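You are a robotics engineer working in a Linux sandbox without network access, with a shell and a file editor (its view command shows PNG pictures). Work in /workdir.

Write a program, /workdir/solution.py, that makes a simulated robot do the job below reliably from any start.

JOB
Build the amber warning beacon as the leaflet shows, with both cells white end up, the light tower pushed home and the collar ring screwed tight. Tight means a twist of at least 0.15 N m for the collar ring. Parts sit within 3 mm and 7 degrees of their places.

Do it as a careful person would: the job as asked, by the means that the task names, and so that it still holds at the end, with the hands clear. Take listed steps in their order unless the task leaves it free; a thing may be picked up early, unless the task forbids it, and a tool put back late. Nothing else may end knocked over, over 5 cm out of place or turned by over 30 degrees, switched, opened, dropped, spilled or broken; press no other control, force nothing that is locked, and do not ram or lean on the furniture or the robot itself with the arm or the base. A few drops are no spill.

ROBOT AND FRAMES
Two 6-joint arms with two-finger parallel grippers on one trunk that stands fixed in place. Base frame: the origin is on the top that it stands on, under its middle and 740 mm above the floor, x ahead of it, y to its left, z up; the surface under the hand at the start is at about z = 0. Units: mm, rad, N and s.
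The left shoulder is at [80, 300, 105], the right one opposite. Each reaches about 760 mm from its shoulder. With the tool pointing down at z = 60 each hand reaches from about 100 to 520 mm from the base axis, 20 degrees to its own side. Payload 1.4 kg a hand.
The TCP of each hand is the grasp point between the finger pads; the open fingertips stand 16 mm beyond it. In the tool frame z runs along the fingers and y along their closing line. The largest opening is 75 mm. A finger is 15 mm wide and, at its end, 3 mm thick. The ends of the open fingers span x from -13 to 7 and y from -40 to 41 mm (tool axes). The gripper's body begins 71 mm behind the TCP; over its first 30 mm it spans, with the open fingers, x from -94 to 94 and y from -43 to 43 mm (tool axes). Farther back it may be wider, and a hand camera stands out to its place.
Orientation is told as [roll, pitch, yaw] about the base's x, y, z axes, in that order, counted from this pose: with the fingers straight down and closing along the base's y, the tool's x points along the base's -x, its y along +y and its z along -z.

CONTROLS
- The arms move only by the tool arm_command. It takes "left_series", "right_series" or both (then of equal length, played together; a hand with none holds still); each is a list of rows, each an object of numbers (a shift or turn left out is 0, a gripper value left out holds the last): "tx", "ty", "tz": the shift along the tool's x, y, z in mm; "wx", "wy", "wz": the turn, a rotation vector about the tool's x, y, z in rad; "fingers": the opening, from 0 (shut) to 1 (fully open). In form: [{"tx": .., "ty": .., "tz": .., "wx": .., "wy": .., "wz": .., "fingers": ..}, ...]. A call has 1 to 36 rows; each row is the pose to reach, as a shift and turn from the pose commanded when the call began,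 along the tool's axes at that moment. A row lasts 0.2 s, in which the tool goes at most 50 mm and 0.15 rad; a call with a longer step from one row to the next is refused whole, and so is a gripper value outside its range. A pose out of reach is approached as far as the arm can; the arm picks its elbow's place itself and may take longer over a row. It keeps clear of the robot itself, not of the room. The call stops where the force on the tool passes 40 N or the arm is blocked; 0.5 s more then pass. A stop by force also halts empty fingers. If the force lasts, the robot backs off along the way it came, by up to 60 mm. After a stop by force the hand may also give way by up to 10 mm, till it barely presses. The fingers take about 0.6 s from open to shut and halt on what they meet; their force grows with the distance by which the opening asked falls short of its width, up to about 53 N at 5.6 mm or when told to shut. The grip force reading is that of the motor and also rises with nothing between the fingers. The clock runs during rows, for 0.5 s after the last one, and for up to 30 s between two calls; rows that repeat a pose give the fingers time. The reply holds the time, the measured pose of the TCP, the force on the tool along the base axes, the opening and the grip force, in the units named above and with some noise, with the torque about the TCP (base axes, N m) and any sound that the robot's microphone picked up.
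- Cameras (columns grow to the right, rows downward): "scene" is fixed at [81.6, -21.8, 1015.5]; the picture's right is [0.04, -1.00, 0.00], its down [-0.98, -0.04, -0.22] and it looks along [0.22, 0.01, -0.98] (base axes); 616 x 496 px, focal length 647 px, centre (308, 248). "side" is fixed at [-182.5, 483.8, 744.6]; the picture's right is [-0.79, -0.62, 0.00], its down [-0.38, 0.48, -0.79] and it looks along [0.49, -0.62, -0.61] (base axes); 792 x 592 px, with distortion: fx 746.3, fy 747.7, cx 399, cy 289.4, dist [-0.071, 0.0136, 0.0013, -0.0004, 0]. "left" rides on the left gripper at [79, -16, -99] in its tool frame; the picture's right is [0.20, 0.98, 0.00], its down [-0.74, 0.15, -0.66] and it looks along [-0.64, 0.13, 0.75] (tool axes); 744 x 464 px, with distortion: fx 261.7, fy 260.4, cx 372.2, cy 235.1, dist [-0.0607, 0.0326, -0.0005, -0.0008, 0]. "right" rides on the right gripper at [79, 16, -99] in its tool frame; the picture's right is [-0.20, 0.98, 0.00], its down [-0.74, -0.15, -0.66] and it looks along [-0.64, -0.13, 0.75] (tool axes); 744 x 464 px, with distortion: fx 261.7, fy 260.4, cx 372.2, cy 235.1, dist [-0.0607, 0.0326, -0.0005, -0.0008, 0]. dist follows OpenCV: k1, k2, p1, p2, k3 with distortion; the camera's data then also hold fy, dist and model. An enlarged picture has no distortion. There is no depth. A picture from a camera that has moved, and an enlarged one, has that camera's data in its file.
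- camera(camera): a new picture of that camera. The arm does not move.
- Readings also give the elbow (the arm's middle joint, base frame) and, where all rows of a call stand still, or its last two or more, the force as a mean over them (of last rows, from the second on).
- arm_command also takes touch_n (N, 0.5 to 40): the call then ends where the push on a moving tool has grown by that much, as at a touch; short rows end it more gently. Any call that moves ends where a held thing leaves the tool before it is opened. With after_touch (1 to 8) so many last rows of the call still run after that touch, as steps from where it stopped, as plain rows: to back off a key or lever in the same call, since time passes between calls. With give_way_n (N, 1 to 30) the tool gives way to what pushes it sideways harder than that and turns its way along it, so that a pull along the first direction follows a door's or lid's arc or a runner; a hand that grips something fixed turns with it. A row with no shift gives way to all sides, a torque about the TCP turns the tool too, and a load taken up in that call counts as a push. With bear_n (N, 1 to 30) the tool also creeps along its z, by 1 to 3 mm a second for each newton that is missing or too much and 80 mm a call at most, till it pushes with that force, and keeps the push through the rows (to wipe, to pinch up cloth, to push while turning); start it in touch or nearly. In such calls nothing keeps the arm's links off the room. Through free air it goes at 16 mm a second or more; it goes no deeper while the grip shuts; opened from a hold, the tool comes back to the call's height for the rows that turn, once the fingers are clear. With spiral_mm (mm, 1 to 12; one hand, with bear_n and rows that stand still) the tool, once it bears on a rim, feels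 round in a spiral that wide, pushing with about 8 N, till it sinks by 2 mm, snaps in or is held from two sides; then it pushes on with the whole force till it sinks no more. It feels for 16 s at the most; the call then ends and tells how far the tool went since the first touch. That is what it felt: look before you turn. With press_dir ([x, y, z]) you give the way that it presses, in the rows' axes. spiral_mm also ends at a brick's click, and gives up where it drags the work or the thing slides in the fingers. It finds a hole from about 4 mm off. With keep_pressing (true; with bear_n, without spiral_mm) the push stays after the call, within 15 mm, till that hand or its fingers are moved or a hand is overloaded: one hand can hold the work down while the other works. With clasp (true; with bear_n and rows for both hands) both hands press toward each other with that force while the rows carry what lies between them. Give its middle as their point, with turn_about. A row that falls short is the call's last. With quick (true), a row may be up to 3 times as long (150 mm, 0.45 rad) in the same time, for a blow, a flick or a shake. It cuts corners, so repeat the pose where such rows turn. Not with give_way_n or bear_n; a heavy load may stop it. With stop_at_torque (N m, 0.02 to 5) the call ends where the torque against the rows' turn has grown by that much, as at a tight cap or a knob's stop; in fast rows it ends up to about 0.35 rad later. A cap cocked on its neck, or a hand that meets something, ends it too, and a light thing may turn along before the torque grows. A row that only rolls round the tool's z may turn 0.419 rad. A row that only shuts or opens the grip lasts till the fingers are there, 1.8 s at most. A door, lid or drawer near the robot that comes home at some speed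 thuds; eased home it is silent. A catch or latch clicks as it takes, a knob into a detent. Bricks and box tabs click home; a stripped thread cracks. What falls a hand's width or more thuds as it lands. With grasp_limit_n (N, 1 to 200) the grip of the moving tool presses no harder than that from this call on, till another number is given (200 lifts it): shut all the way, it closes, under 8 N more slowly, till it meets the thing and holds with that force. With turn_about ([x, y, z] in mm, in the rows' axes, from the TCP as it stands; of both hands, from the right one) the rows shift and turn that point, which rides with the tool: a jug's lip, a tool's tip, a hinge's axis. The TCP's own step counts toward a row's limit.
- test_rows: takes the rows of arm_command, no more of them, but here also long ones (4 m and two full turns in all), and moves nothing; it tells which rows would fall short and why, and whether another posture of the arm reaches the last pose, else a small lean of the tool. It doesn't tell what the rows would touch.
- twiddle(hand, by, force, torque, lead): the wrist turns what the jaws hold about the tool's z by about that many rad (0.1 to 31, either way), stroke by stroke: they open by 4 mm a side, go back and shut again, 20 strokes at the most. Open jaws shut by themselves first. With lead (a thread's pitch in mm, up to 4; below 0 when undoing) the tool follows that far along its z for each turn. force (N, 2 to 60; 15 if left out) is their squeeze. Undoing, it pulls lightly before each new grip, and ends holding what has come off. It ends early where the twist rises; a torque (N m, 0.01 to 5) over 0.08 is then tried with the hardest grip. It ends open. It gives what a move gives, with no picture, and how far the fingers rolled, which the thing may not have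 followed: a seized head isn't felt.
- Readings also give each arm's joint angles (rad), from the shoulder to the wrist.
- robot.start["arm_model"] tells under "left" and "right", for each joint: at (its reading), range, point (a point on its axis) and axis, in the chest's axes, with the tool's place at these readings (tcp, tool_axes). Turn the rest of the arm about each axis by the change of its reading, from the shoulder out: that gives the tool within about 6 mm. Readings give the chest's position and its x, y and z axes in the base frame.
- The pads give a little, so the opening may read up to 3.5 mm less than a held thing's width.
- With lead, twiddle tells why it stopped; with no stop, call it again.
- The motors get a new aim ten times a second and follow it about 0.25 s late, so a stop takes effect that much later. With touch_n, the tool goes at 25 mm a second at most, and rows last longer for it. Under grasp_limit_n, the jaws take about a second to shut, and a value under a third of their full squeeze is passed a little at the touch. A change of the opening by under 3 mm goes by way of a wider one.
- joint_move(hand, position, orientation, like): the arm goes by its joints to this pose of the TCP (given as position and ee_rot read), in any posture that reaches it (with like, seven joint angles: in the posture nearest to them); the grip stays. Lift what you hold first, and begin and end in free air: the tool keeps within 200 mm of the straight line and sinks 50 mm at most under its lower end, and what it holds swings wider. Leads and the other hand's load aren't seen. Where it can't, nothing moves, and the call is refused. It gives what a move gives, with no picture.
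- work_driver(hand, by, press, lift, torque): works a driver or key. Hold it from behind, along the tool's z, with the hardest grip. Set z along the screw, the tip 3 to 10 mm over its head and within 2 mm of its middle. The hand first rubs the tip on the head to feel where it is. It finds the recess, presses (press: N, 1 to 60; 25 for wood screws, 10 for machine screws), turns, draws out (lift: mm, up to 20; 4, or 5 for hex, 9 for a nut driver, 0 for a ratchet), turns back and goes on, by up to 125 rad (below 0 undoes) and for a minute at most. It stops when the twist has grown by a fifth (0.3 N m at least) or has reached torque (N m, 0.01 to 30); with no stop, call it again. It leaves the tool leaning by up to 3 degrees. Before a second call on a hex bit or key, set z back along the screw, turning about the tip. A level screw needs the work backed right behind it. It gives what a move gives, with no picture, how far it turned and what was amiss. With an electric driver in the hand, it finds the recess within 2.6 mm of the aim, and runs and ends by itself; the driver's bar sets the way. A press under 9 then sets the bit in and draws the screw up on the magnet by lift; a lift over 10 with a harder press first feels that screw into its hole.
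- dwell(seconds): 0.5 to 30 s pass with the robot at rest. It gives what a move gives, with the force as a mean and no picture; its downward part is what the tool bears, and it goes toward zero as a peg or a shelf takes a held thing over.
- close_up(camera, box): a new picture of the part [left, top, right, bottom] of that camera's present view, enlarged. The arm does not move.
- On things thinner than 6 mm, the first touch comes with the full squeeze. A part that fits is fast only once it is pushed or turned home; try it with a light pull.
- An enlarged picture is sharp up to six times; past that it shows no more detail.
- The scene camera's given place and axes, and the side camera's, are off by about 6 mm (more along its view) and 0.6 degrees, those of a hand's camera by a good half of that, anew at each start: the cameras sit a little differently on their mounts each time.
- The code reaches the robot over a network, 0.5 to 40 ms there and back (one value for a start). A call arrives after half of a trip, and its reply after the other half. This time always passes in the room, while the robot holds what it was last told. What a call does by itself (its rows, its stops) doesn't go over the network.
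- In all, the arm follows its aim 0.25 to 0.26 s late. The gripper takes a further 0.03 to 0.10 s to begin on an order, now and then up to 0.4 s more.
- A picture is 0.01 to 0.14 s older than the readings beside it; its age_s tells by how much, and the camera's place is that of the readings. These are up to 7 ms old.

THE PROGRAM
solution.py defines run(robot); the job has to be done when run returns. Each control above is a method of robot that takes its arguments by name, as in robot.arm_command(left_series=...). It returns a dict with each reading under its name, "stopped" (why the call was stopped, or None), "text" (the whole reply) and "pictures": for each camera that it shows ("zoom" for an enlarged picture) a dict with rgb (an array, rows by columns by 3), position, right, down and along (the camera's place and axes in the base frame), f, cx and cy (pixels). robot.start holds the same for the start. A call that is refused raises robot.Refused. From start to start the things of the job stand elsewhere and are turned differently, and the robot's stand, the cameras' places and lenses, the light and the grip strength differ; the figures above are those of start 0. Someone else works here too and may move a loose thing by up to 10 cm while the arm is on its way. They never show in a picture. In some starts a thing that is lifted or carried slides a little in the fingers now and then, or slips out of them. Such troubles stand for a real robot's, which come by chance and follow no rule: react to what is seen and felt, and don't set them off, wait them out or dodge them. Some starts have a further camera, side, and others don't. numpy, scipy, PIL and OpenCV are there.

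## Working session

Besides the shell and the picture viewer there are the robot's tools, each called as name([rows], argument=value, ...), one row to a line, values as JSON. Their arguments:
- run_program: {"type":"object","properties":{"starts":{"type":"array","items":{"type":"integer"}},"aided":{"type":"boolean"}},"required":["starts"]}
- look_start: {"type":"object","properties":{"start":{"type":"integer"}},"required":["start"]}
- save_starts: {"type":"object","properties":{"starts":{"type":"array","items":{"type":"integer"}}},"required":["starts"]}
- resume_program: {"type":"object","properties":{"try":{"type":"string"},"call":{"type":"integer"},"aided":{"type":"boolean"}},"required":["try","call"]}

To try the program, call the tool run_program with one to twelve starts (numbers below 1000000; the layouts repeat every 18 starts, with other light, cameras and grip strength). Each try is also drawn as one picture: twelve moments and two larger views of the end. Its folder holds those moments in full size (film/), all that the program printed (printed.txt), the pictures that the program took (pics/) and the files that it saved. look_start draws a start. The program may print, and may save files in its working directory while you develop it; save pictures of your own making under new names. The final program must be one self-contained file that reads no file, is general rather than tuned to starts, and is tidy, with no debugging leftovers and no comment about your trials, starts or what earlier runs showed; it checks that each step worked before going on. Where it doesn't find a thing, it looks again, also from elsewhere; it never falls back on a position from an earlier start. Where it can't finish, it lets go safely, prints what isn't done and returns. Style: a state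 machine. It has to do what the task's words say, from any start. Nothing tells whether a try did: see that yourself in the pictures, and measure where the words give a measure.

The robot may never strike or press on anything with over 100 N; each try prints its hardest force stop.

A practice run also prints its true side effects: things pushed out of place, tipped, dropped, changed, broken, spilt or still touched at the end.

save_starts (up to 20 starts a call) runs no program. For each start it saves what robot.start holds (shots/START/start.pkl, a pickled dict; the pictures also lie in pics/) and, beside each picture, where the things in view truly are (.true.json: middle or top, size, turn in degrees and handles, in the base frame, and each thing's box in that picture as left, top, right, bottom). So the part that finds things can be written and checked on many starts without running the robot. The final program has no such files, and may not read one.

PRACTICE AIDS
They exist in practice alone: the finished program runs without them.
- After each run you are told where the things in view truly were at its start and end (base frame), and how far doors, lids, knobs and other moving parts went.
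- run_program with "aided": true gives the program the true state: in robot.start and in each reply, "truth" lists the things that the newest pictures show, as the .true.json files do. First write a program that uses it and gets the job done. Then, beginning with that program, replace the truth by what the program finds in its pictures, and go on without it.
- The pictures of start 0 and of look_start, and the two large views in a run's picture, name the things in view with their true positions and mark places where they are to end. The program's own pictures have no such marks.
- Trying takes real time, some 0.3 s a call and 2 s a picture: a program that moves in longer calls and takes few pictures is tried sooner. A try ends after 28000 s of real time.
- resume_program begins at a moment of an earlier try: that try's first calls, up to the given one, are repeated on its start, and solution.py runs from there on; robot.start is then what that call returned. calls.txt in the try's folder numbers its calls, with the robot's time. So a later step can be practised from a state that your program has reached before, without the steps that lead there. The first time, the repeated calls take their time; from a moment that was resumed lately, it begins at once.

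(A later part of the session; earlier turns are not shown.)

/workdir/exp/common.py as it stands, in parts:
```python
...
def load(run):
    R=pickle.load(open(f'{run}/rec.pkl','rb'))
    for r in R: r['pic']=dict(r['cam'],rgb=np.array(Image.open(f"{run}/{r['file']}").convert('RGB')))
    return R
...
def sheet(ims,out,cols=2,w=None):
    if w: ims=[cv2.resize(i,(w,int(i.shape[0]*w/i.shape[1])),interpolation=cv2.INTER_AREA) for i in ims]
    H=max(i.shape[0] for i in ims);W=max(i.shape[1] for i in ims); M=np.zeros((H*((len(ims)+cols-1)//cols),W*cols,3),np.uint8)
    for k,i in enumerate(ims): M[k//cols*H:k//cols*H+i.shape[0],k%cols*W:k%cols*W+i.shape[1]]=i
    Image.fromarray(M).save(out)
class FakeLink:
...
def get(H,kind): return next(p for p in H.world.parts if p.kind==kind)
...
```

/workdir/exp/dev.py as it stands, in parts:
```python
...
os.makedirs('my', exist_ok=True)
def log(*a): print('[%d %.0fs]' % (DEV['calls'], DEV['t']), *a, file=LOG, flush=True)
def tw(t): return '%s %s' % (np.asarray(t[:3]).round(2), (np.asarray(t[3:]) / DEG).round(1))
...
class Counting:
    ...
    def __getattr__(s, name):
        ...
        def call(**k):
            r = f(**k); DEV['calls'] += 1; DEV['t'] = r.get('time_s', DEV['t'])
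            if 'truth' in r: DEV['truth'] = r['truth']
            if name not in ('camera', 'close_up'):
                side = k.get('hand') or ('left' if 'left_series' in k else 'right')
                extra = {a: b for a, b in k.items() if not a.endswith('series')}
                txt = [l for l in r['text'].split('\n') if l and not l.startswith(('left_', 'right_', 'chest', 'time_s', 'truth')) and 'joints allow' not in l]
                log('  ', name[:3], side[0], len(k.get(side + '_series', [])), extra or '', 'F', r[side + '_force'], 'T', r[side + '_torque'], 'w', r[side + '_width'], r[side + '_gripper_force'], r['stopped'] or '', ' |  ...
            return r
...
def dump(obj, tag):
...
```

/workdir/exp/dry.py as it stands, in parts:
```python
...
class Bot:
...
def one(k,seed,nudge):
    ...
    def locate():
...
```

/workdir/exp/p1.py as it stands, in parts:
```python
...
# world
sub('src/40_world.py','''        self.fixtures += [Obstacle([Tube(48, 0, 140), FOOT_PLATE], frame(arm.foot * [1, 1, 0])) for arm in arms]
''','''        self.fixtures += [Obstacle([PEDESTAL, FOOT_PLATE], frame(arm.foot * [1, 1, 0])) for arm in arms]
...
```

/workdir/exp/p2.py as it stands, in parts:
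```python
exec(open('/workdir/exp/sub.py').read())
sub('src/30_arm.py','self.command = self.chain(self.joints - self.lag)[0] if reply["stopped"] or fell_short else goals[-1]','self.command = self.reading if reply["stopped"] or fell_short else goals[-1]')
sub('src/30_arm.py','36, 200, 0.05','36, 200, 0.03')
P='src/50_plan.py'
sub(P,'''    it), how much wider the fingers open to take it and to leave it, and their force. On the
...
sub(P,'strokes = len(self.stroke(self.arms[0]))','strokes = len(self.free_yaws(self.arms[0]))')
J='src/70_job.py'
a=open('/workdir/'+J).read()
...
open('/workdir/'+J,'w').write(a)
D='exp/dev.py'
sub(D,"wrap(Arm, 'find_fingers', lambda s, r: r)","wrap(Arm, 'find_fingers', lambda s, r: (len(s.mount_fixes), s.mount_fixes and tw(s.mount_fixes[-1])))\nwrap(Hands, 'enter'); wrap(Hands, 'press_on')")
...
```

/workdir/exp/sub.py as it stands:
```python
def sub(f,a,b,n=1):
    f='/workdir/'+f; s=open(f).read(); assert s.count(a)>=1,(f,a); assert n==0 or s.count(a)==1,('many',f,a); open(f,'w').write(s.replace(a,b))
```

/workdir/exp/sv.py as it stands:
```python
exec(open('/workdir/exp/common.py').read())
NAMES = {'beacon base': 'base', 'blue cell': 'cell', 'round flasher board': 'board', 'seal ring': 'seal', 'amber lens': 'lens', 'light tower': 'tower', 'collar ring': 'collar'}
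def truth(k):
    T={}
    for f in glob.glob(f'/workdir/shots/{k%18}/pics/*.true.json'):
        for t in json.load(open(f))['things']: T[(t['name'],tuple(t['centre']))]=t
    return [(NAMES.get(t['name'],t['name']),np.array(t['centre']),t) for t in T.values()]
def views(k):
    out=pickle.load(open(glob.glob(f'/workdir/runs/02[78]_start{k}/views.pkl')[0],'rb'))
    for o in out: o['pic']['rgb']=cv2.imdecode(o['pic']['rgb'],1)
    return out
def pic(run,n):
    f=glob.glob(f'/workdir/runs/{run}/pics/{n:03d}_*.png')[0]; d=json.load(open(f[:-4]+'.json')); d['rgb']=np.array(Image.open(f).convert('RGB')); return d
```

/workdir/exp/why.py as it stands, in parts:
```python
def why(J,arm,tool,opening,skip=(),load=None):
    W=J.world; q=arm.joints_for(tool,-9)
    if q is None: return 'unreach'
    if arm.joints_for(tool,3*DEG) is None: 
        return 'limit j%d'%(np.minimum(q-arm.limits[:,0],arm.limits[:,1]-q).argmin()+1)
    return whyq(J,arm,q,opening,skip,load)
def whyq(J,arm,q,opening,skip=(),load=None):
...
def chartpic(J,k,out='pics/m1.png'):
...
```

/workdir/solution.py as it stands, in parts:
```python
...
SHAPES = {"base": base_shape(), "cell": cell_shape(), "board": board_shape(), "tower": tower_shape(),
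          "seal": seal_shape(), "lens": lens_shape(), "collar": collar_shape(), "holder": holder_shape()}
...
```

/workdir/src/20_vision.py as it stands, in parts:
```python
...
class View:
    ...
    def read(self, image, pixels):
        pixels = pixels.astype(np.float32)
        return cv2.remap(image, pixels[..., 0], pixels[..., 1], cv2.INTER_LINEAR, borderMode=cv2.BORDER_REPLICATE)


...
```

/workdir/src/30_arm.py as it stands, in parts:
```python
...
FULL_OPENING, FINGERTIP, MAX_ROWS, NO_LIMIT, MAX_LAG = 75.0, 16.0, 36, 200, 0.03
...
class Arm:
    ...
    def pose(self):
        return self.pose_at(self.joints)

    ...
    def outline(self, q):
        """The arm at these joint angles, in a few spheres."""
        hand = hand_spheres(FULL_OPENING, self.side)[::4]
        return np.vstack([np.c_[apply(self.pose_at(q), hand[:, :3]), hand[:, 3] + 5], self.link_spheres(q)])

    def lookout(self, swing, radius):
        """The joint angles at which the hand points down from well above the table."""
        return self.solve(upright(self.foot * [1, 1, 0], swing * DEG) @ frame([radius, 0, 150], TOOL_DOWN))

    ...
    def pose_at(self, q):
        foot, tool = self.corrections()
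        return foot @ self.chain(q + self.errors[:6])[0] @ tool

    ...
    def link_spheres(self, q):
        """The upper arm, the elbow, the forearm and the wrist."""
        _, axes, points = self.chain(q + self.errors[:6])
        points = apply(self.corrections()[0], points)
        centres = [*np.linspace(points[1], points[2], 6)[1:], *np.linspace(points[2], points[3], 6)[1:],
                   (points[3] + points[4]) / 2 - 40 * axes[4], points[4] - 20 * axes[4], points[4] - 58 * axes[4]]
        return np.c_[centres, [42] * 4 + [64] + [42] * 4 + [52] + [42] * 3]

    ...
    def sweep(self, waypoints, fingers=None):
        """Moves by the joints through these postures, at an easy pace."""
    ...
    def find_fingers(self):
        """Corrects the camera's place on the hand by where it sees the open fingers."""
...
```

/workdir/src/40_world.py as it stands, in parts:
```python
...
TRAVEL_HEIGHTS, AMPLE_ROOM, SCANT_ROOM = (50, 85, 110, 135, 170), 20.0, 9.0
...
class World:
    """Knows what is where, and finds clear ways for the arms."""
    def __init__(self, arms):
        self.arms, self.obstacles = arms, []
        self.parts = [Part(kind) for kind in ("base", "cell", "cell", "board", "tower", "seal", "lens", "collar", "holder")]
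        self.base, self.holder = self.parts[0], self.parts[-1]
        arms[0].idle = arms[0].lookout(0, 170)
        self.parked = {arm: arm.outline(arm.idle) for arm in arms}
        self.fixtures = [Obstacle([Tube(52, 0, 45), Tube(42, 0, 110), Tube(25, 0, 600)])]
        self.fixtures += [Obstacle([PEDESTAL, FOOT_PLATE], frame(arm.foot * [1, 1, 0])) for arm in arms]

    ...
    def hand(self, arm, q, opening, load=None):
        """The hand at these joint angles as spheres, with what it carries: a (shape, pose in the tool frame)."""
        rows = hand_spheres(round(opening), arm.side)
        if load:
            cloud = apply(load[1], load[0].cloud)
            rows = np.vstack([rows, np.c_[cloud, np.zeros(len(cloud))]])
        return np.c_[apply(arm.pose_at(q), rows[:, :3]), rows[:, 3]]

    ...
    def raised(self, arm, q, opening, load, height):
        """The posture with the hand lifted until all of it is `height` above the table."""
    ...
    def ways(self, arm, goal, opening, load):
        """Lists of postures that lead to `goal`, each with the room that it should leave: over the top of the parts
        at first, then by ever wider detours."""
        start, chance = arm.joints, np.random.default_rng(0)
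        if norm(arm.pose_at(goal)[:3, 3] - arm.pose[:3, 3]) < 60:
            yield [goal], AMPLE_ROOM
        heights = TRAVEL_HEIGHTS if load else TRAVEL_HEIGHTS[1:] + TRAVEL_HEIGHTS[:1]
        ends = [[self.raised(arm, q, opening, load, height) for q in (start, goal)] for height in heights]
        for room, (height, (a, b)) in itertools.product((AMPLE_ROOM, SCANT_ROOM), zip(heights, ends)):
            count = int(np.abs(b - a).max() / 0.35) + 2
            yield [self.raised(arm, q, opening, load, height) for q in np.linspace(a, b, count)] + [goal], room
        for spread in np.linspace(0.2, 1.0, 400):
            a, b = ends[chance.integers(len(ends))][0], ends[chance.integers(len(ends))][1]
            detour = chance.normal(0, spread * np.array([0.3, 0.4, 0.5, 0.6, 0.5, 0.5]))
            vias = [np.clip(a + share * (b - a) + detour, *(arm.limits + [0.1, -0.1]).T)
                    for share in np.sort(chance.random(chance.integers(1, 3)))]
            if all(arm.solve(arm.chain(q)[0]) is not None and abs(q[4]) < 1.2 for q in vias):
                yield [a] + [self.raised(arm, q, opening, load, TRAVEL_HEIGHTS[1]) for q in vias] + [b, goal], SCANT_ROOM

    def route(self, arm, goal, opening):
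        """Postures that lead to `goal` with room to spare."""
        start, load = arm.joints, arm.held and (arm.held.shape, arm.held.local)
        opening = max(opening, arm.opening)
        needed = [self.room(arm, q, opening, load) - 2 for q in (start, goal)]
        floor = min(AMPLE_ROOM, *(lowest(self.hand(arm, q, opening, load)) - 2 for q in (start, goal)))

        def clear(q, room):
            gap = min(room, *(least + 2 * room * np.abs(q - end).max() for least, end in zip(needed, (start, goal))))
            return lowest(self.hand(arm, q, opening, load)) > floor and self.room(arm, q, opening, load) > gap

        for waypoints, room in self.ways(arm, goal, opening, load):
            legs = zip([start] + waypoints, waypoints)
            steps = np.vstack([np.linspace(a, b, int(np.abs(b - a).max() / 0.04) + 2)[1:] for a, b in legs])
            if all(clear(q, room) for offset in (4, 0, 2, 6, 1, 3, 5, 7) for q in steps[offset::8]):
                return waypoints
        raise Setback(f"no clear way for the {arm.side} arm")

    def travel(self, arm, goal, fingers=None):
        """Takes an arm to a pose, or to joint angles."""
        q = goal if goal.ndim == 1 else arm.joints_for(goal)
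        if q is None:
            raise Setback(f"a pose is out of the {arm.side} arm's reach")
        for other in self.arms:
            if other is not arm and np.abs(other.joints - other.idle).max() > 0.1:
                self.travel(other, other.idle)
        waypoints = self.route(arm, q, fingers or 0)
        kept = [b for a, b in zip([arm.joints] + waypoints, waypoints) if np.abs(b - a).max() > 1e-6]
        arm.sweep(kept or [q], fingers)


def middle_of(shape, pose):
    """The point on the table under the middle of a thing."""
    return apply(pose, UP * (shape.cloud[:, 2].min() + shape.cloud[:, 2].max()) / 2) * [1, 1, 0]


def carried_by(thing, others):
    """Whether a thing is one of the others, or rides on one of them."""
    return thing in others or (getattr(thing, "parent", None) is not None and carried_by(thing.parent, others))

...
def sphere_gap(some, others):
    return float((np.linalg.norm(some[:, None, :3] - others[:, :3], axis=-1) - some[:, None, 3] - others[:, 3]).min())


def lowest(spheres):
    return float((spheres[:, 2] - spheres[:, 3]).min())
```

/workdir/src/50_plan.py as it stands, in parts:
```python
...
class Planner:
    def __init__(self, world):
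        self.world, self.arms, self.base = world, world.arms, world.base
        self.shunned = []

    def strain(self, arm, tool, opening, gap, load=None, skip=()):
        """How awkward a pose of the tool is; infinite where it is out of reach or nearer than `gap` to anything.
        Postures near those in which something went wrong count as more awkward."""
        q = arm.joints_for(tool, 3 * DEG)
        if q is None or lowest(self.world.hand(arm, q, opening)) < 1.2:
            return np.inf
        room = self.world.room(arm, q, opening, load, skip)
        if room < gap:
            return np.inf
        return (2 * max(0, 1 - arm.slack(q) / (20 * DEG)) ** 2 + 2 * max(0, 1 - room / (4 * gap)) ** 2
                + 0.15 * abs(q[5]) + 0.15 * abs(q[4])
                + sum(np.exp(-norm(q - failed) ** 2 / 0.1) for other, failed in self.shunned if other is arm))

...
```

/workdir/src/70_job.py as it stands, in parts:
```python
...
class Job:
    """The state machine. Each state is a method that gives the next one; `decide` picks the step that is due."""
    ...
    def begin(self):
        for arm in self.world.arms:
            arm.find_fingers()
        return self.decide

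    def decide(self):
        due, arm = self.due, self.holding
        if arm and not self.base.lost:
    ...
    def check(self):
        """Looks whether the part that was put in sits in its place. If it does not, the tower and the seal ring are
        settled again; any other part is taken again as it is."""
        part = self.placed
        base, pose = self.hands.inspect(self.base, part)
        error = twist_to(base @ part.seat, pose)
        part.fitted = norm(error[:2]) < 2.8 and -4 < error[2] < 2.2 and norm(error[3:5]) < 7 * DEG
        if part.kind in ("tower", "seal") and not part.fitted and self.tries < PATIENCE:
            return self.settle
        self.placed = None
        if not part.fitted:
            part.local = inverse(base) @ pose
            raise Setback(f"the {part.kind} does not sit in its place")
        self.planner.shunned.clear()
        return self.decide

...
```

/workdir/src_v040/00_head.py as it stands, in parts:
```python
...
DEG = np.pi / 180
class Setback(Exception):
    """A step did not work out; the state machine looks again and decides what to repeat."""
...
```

View /workdir/pics/m1.png

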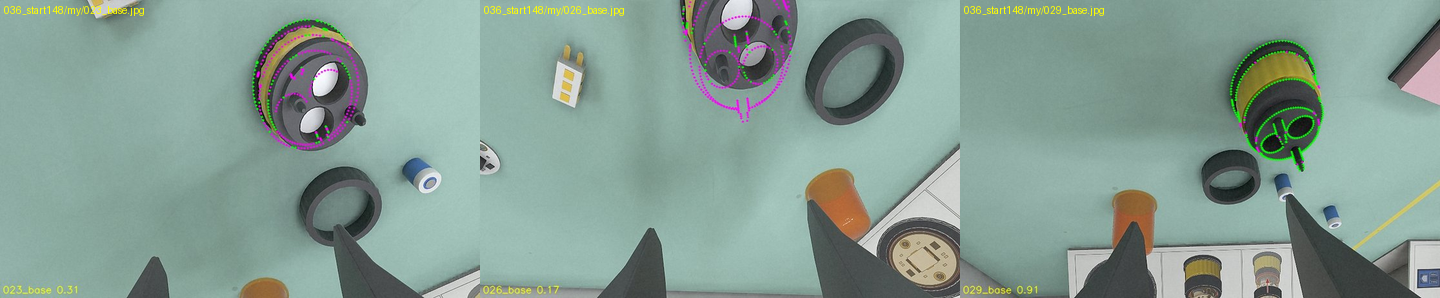

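```bash
cd /workdir && pkill -f exp/dry.py; (OMP_NUM_THREADS=1 python exp/dry.py "[1,10,13,14,11,16,8,9,0]" "[1]" > exp/dry1.txt 2>&1 &) ; (OMP_NUM_THREADS=1 python exp/dry.py "[14,13,12,15,17,2,3,4,5]" "[2]" > exp/dry2.txt 2>&1 &); cat exp/why.py exp/a12.py; sleep 500; cat exp/dry1.txt exp/dry2.txt
```

```text
def why(J,arm,tool,opening,skip=(),load=None):
    W=J.world; q=arm.joints_for(tool,-9)
    if q is None: return 'unreach'
    if arm.joints_for(tool,3*DEG) is None: 
        return 'limit j%d'%(np.minimum(q-arm.limits[:,0],arm.limits[:,1]-q).argmin()+1)
    return whyq(J,arm,q,opening,skip,load)
def whyq(J,arm,q,opening,skip=(),load=None):
    W=J.world; hand, links = W.hand(arm,q,opening,load), arm.link_spheres(q); body=np.vstack([hand,links])
    gaps={'own':min(arm.own_gap(q,opening)-12,arm.own_gap(q+arm.errors[:6],opening)-6),'low':lowest(links)-15}
    if lowest(hand)<1.2: gaps['hlow']=lowest(hand)-1.2
    names=['pole','footR','footL','leaflet','wall','clutter']
    for i,th in enumerate(W.fixtures+W.obstacles+W.parts):
        if not carried_by(th,[*skip,arm]): gaps[getattr(th,'kind',None) or names[i]]=gap_to(hand if th in W.fixtures[1:] else body,th.shape,th.pose)-th.margin
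    for o in W.arms:
        if o is not arm: gaps['other']=sphere_gap(body[body[:,3]>0],W.parked[o])-25
    return ' '.join('%s %.0f'%(k,v) for v,k in sorted((v,k) for k,v in gaps.items())[:2])
def chartpic(J,k,out='pics/m1.png'):
    W=J.world; V=views(k); o=[o for o in V if o['tag']=='scene'][-1]; v=View(o['pic']); im=cv2.resize(o['pic']['rgb'],None,fx=1.5,fy=1.5,interpolation=cv2.INTER_CUBIC)
    for ob,c in zip(W.obstacles[::2],[(255,0,0),(255,0,255)]):
        g=ob.shape.solids[0].gaps; m=(g<0)&(g>-6)
        for p in v.project(GRID[m]): cv2.circle(im,tuple((p*1.5).astype(int).tolist()),1,c,-1)
    for p in v.project(GRID[:,np.abs(GRID[0,:,1]-W.obstacles[1].shape.solids[0].high[1]).argmin()]): cv2.circle(im,tuple((p*1.5).astype(int).tolist()),1,(0,0,255),-1)
    for p in W.parts:
        if not p.parent: u=v.project(p.middle); cv2.putText(im,p.kind,tuple((u*1.5).astype(int).tolist()),0,.5,(255,255,0),1)
    return im
__name__='x'; exec(open('/workdir/exp/dry.py').read()); exec(open('/workdir/exp/why.py').read())
PATIENCE=1; ims=[]
for k in (8,1):
    J=one(k,1,0); p=J.due; print(p.kind,ps(p.pose),[ (x.kind,x.middle[:2].round()) for x in J.world.parts if not x.parent])
    for arm in J.world.arms:
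        print(arm.side,[ (g.family,why(J,arm,p.pose@g.local,g.opening,[p])) for g in grasps(p)])
    ims.append(chartpic(J,k))
sheet(ims,'pics/m1.png',2)
1 1 cpu 109 base 280,-240,-14 base>280,-240 | fetch: no clear way for the left arm x6; Not done: fitting the tower, fitting the seal, fitting the lens, fitting the collar, tightening the collar x1;
10 1 cpu 49 base 205,-420,-69 base>205,-420 tower(0,-18) |
13 1 cpu 87 base 235,-75,22 base>235,-75 | fit: no clear way for the right arm x2; set_aside: no clear way for the right arm x6; no clear way for the right arm x3; Not done: fitting the cell, fitting the cell, fitting the board, fitting the tower, fitting the seal, fitting the lens, fitting the collar, tightening the collar x1;
14 1 cpu 82 base 180,-46,34 base>180,-46 | fetch: no clear way for the right arm x6; Not done: fitting the cell, fitting the cell, fitting the board, fitting the tower, fitting the seal, fitting the lens, fitting the collar, tightening the collar x1;
11 1 cpu 70 base 160,-30,39 base>160,-30 cell(0,-24)>280,-90 cell(0,-35) tower(0,-35) |
16 1 cpu 60 base 252,-111,-102 cell(0,-35) tower(0,0)>370,-285 tower(0,-35) |
14 2 cpu 81 base 180,-46,34 base>180,-46 | fetch: no clear way for the left arm x6; Not done: fitting the tower, fitting the seal, fitting the lens, fitting the collar, tightening the collar x1;
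13 2 cpu 68 base 190,-60,31 base>190,-60 L:cell0 tower(0,-35) |
12 2 cpu 49 base 145,-45,-138 base>145,-45 tower(1,12)>370,-345 tower(0,-30) |
15 2 cpu 55 base 295,-195,174 base>295,-195 tower(0,-35) |
17 2 cpu 16 base 159,-75,41 tower(0,-35) |
2 2 cpu 50 base 280,-315,-33 base>280,-315 tower(1,-12)>340,-420 tower(0,-35) |
3 2 cpu 39 base 310,-165,58 base>310,-165 tower(0,-30) |
4 2 cpu 15 base 288,-390,137 tower(0,-24) |
5 2 cpu 44 base 370,-255,-21 base>370,-255 tower(0,-24) |
```

```bash
cd /workdir && cat > exp/a21.py <<'EOF'
import sys; ARGS=sys.argv[1:]
__name__='x'; exec(open('/workdir/exp/dry.py').read()); exec(open('/workdir/exp/why.py').read())
PATIENCE=1
def dumpJ(J,extra,path):
    class P(pickle.Pickler):
        def persistent_id(s,o):
            if o is J.hands.link: return ('link',)
            if isinstance(o,type) and globals().get(o.__name__) is o: return ('cls',o.__name__)
            if isinstance(o,Shape):
                for k,v in SHAPES.items():
                    if v is o: return ('shape',k)
    class Box_: pass
    d=dict(world=J.world,reply={k:v for k,v in J.hands.link.reply.items() if k!='pictures'},**extra)
    P(open(path,'wb')).dump(d)
_J=Job.__init__; CUR=[]
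def init(s,r): _J(s,r); CUR[:]=[s]
Job.__init__=init
_route=World.route
class Stop(Exception): pass
def route(self,arm,goal,opening):
    try: return _route(self,arm,goal,opening)
    except Setback:
        dumpJ(CUR[0],dict(side=arm.side,goal=goal,opening=opening),f'exp/route_{KEY}.pkl'); raise Stop
World.route=route
for a in ARGS:
    KEY=a; k,seed=map(int,a.split('_')); one(k,seed,0)
EOF
pkill -f exp/dry.py; export OMP_NUM_THREADS=1; (python exp/a21.py 1_1 13_1 | cut -c1-80 | grep "^1" &  python exp/a21.py 14_1 14_2 | cut -c1-80 | grep "^1"; wait); cat > exp/a22.py <<'EOF'
exec(open('/workdir/exp/sv.py').read()); exec(open('/workdir/exp/why.py').read())
class JJ: pass
def loadJ(key):
    link=FakeLink()
    class U(pickle.Unpickler):
        def persistent_load(s,i): return link if i[0]=='link' else globals()[i[1]] if i[0]=='cls' else SHAPES[i[1]]
    d=U(open(f'exp/route_{key}.pkl','rb')).load(); link.reply={**link.reply,**d['reply']}; J=JJ(); J.world=d['world']
    return J,next(a for a in J.world.arms if a.side==d['side']),d['goal'],d['opening']
if __name__=='__main__':
  ims=[]
  for key in sys.argv[1:]:
    J,arm,goal,op=loadJ(key); W=J.world; load=arm.held and (arm.held.shape,arm.held.local); op=max(op,arm.opening)
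    print('==',key,arm.side,'from',(arm.joints/DEG).round(),arm.pose[:3,3].round(),whyq(J,arm,arm.joints,op,load=load),'| to',(goal/DEG).round(),arm.pose_at(goal)[:3,3].round(),whyq(J,arm,goal,op,load=load))
    for wp,room in itertools.islice(W.ways(arm,goal,op,load),5):
        steps=np.vstack([np.linspace(a,b,int(np.abs(b-a).max()/.04)+2)[1:] for a,b in zip([arm.joints]+wp,wp)]); r=[W.room(arm,q,op,load) for q in steps]; i=int(np.argmin(r))
        print('  %d/%d'%(i,len(steps)),(steps[i]/DEG).round(),arm.pose_at(steps[i])[:3,3].round(),whyq(J,arm,steps[i],op,load=load))
    ims.append(chartpic(J,int(key.split('_')[0])))
  sheet(ims,'pics/m1.png',2,700)
EOF
python exp/a22.py 1_1 13_1 14_1 14_2
```

```text
14 1 cpu 26 base 180,-46,34 base>180,-46 | le "/workdir/src/60_skills.py", line 
14 2 cpu 33 base 180,-46,34 base>180,-46 | le "/workdir/src/60_skills.py", line 
1 1 cpu 58 base 280,-240,-14 base>280,-240 | le "/workdir/src/60_skills.py", lin
13 1 cpu 31 base 235,-75,22 base>235,-75 | state() x1;   File "/workdir/src/70_j
== 1_1 left from [-82.  20. 109.   1.  -0.  -0.] [ 133. -189.   58.] holder 30 tower 30 | to [ -66.   47.   70.   52.   34. -109.] [ 147. -215.   43.] other 0 base 14
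  31/48 [-71.  38.  83.  35.  22. -72.] [ 121. -203.   39.] other -6 footR 23
  33/59 [-72.  33.  70.  50.  20. -66.] [ 119. -202.  125.] other -19 footR 25
  37/64 [-72.  35.  62.  59.  22. -70.] [ 121. -204.  151.] other -28 footR 25
  57/69 [ -66.   46.   47.   76.   34. -109.] [ 147. -215.  151.] other -28 clutter 46
  64/76 [ -66.   46.   46.   76.   34. -109.] [ 149. -219.  162.] other -32 clutter 46
== 13_1 right from [70. 37. 70. 50.  3.  3.] [239. 158.  58.] other 28 clutter 52 | to [ 54. -13. 122.  48.   3.   3.] [223. -83. 100.] base 7 wall 46
  30/33 [ 55. -11. 120.  48.   3.   3.] [226. -74. 103.] base -0 wall 53
  7/39 [70. 39. 53. 65.  3.  3.] [238. 159. 121.] other -0 clutter 62
  10/51 [70. 41. 46. 70.  3.  3.] [239. 162. 135.] other -5 clutter 59
  8/55 [70. 39. 49. 66.  3.  3.] [240. 165. 133.] other -3 clutter 55
  6/54 [70. 37. 54. 63.  3.  3.] [240. 165. 134.] other 1 clutter 54
== 14_1 right from [ 71.   9.  99.  72.  -0. -39.] [180. -45. 101.] base 27 pole 53 | to [  73.   45.   55.   79.   -1. -104.] [240. 136.  57.] other 18 holder 25
  32/40 [  73.   47.   40.   85.   -1. -104.] [247. 166. 117.] other -15 holder 67
  34/42 [  73.   44.   40.   85.   -1. -104.] [246. 165. 141.] other -16 pole 72
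  38/45 [  73.   41.   42.   84.   -1. -104.] [245. 161. 149.] other -12 pole 75
  46/51 [  73.   40.   47.   82.   -1. -104.] [243. 154. 138.] other -7 pole 77
  32/36 [  73.   46.   50.   84.   -1. -104.] [239. 136.  75.] other 9 seal 40
== 14_2 left from [-71.  18. 101.  26.  -0.   0.] [ 204. -124.   66.] board 16 base 18 | to [-63.  46.  60.  73.  35.  88.] [ 221. -140.   44.] other 6 lens 15
  38/39 [-63.  46.  60.  73.  35.  88.] [ 221. -140.   44.] other 6 lens 15
  40/54 [-64.  45.  47.  80.  31.  79.] [ 230. -153.  108.] other -13 base 50
  49/58 [-63.  46.  43.  81.  35.  88.] [ 233. -163.  116.] other -12 lens 51
  53/60 [-63.  45.  48.  79.  35.  88.] [ 230. -159.  111.] other -9 lens 50
  58/64 [-63.  43.  50.  78.  35.  88.] [ 229. -156.  115.] other -5 lens 52
```

View /workdir/pics/m1.png

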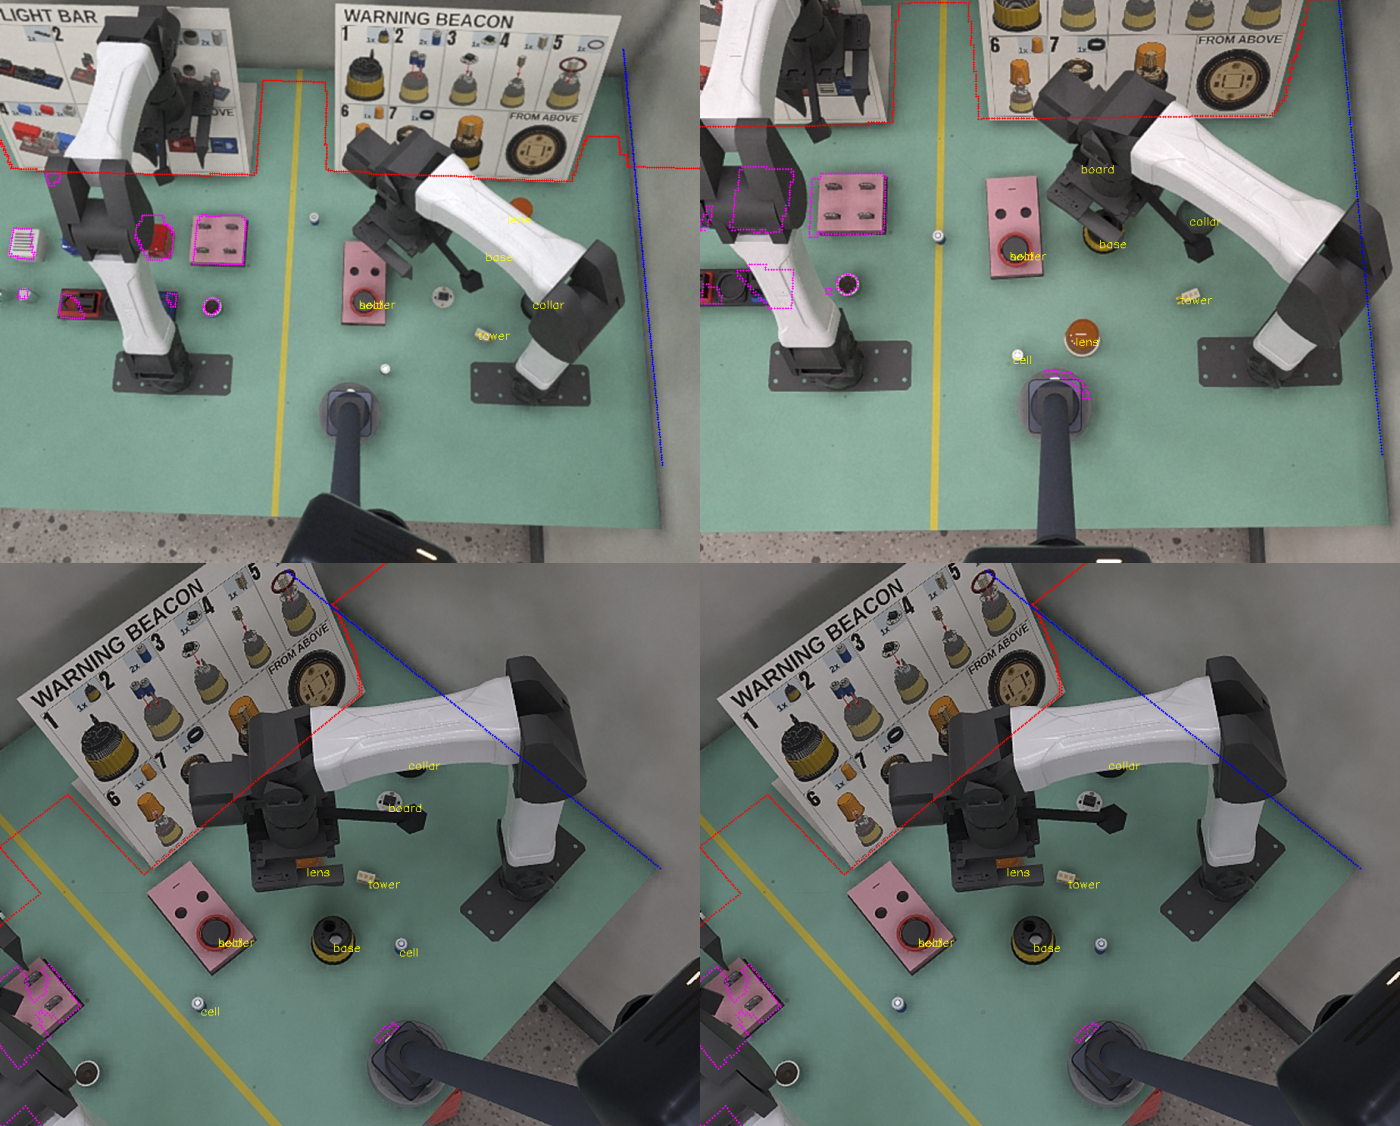

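```bash
cd /workdir && cat > exp/a23.py <<'EOF'
__name__='x'; exec(open('/workdir/exp/a22.py').read())
for key in ('1_1','14_2','13_1','14_1'):
    J,arm,goal,op=loadJ(key); W=J.world; load=arm.held and (arm.held.shape,arm.held.local); op=max(op,arm.opening); other=next(a for a in W.arms if a is not arm)
    wp,_=list(itertools.islice(W.ways(arm,goal,op,load),3))[-1]
    steps=np.vstack([np.linspace(a,b,int(np.abs(b-a).max()/.1)+2)[1:] for a,b in zip([arm.joints]+wp,wp)])
    B=np.vstack([np.vstack([W.hand(arm,q,op,load),arm.link_spheres(q)]) for q in steps]); B=B[B[:,3]>0]
    print(key,'wall',W.obstacles[1].shape.solids[0].high[1]); s=1 if other.side=='left' else -1
    for rad in (150,190,260,330):
        print('  r',rad,*['%d:(%4.0f own %4.0f)'%(sw,sphere_gap(B,other.outline(other.lookout(s*sw,rad)))-25,W.room(other,other.lookout(s*sw,rad),75)) for sw in (0,15,30,45,60)])
EOF
python exp/a23.py
```

```text
1_1 wall -520.0
  r 150 0:( -30 own   23) 15:(  13 own   23) 30:(  22 own   23) 45:(  16 own  -23) 60:(   8 own  -63)
  r 190 0:( -22 own   40) 15:(  18 own   40) 30:(  18 own    4) 45:(  18 own  -51) 60:(  18 own  -98)
  r 260 0:(  -5 own   57) 15:(   4 own   49) 30:(  15 own  -32) 45:(  24 own -102) 60:(  32 own -159)
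  r 330 0:( -21 own    9) 15:(  -0 own   14) 30:(  16 own  -68) 45:(  30 own -152) 60:(  40 own -220)
14_2 wall -460.0
  r 150 0:( -24 own   23) 15:(  11 own   23) 30:(  51 own  -14) 45:(  66 own  -57) 60:(  60 own  -96)
  r 190 0:( -22 own   40) 15:(  27 own   25) 30:(  68 own  -34) 45:(  68 own  -86) 60:(  68 own -131)
  r 260 0:( -14 own   67) 15:(  52 own    5) 30:(  70 own  -70) 45:(  79 own -137) 60:(  87 own -193)
  r 330 0:(  13 own   14) 15:(  40 own  -14) 30:(  69 own -106) 45:(  91 own -187) 60:( 100 own -254)
13_1 wall -456.0
  r 150 0:( -18 own   23) 15:(  18 own   23) 30:(  59 own   23) 45:(  99 own   23) 60:(  92 own   23)
  r 190 0:( -17 own   40) 15:(  32 own   40) 30:(  80 own   40) 45:(  94 own   40) 60:(  90 own   40)
  r 260 0:(  10 own   61) 15:(  56 own   61) 30:(  71 own   61) 45:(  85 own   61) 60:(  98 own   61)
  r 330 0:(   1 own    5) 15:(  31 own   12) 30:(  64 own   38) 45:(  96 own   57) 60:( 114 own   57)
14_1 wall -460.0
  r 150 0:( -29 own   23) 15:(  11 own   23) 30:(  52 own   23) 45:(  64 own   23) 60:(  58 own   23)
  r 190 0:( -18 own   40) 15:(  30 own   40) 30:(  63 own   40) 45:(  64 own   40) 60:(  59 own   40)
  r 260 0:(  19 own   67) 15:(  37 own   67) 30:(  50 own   67) 45:(  64 own   67) 60:(  77 own   67)
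  r 330 0:(  -7 own   78) 15:(  25 own   78) 30:(  56 own   78) 45:(  75 own   78) 60:(  84 own   78)
```

```bash
cd /workdir && cat > exp/a24.py <<'EOF'
__name__='x'; exec(open('/workdir/exp/a22.py').read())
for key in ('13_1','14_1','1_1','14_2'):
    J,arm,goal,op=loadJ(key); W=J.world; load=arm.held and (arm.held.shape,arm.held.local); op=max(op,arm.opening); start=arm.joints
    needed=[W.room(arm,q,op,load)-2 for q in (start,goal)]; floor=min(20,*(lowest(W.hand(arm,q,op,load))-2 for q in (start,goal))); C=collections.Counter()
    for wp,room in itertools.islice(W.ways(arm,goal,op,load),10,90):
        pts=[start]+wp
        for leg,(a,b) in enumerate(zip(pts,wp)):
            bad=None
            for q in np.linspace(a,b,int(np.abs(b-a).max()/.04)+2)[1:]:
                gap=min(room,*(l+2*room*np.abs(q-e).max() for l,e in zip(needed,(start,goal))))
                if lowest(W.hand(arm,q,op,load))<=floor: bad='floor'; break
                if W.room(arm,q,op,load)<=gap: bad=whyq(J,arm,q,op,load=load).split()[0]; break
            if bad: C[('first' if leg==0 else 'last' if leg==len(wp)-1 else 'mid',bad)]+=1; break
        else: C['ok']+=1
    print(key,dict(C))
EOF
python exp/a24.py
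```

```text
13_1 {('first', 'other'): 80}
14_1 {('mid', 'other'): 68, ('last', 'other'): 10, ('mid', 'pole'): 2}
1_1 {('mid', 'other'): 70, ('mid', 'pole'): 7, ('mid', 'footR'): 3}
14_2 {('mid', 'other'): 55, ('last', 'other'): 22, ('mid', 'board'): 2, ('mid', 'base'): 1}
```

```bash
cd /workdir && python - <<'EOF'
exec(open('exp/sub.py').read())
f='src/40_world.py'
sub(f,'''        for spread in np.linspace(0.2, 1.0, 400):
            a, b = ends[chance.integers(len(ends))][0], ends[chance.integers(len(ends))][1]
''','''        ends.append([start, goal])
        for spread in np.linspace(0.1, 1.0, 400):
            a, b, height = chance.choice(ends)[0], chance.choice(ends)[1], chance.choice(TRAVEL_HEIGHTS[:2])
''')
sub(f,'[self.raised(arm, q, opening, load, TRAVEL_HEIGHTS[1]) for q in vias]','[self.raised(arm, q, opening, load, height) for q in vias]')
sub(f,'''        raise Setback(f"no clear way for the {arm.side} arm")
''','''        self.shunned += [(arm, goal)] * 3
        raise Setback(f"no clear way for the {arm.side} arm")
''')
sub(f,'self.arms, self.obstacles = arms, []','self.arms, self.obstacles, self.shunned = arms, [], []')
sub(f,'''        arm.sweep(kept or [q], fingers)
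''','''        arm.sweep(kept or [q], fingers)

    def park(self):
        """Lets each arm wait as far to its own side as there is room for."""
        for arm, side in zip(self.arms[::-1], (1, -1)):
            postures = [arm.lookout(side * swing, 170) for swing in (30, 22, 15, 8)]
            idle = next((q for q in postures if self.room(arm, q, FULL_OPENING) > 15), arm.idle)
            if arm.side == "left":
                self.travel(arm, idle)
            arm.idle, self.parked[arm] = idle, arm.outline(idle)
''')
sub('src/50_plan.py','''        self.shunned = []
''','')
sub('src/50_plan.py','in self.shunned if','in self.world.shunned if')
sub('src/70_job.py','self.planner.shunned','self.world.shunned',0)
EOF
grep -n "idle\|parked\|\.home" src/*.py
```

```text
src/30_arm.py:73:        self.home = self.idle = self.joints
src/35_calib.py:54:                tip = arm.pose_at(arm.home)[:3, 3]
src/35_calib.py:55:                weigh(self.columns(arm), arm.error_jacobian(arm.home, tip)[:3], tip - arm.chain(arm.home)[0][:3, 3],
src/40_world.py:65:        arms[0].idle = arms[0].lookout(0, 170)
src/40_world.py:66:        self.parked = {arm: arm.outline(arm.idle) for arm in arms}
src/40_world.py:94:        One arm works at a time; the other waits in its idle posture."""
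src/40_world.py:105:                gaps.append(sphere_gap(body[body[:, 3] > 0], self.parked[other]) - 25)
src/40_world.py:163:            if other is not arm and np.abs(other.joints - other.idle).max() > 0.1:
src/40_world.py:164:                self.travel(other, other.idle)
src/40_world.py:173:            idle = next((q for q in postures if self.room(arm, q, FULL_OPENING) > 15), arm.idle)
src/40_world.py:175:                self.travel(arm, idle)
src/40_world.py:176:            arm.idle, self.parked[arm] = idle, arm.outline(idle)
```

```bash
cd /workdir && python - <<'EOF'
exec(open('exp/sub.py').read())
sub('src/70_job.py','''            arm.find_fingers()
        return self.decide
''','''            arm.find_fingers()
        self.survey.locate()
        self.world.park()
        return self.decide
''')
sub('exp/dev.py',"def log(*a): print(","class TooLong(Exception): pass\ndef log(*a): print(")
sub('exp/dev.py',"            if 'truth' in r:","            if DEV['t'] > 1500: raise TooLong()\n            if 'truth' in r:")
sub('exp/dev.py',"'chest', 'time_s', 'truth'","'chest', 'time_s', 'truth', 'head pan'")
EOF
export OMP_NUM_THREADS=1; (python exp/dry.py "[1,13,14,8,9]" "[1]" > exp/dry1.txt 2>&1 &  python exp/dry.py "[14,1,0,6,7]" "[2]" > exp/dry2.txt 2>&1; wait); cat exp/dry1.txt exp/dry2.txt
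```

```text
1 1 cpu 61 base 280,-240,-14 base>280,-240 L:tower(0,-35)>295,-120 tower(0,-30) |
13 1 cpu 43 base 235,-75,22 base>235,-75 tower(0,-35) |
14 1 cpu 34 base 180,-46,34 base>180,-46 L:tower(0,-35)>220,-135 tower(0,-35) |
8 1 cpu 35 base 280,-210,-7 base>280,-210 board>265,-105 tower(0,-30) |
9 1 cpu 12 base 317,-138,-111 tower(0,-35) |
14 2 cpu 37 base 180,-46,34 base>180,-46 L:tower(0,-35)>220,-135 tower(0,-35) |
1 2 cpu 59 base 280,-240,-14 base>280,-240 L:tower(0,-35)>295,-120 tower(0,-30) |
0 2 cpu 35 base 340,-180,-6 base>340,-180 tower(1,12)>385,-240 tower(0,-35) |
6 2 cpu 44 base 310,-255,-19 base>310,-255 tower(0,-24) |
7 2 cpu 45 base 310,-195,-7 base>310,-195 tower(0,-6)>370,-360 tower(0,-35) |
```

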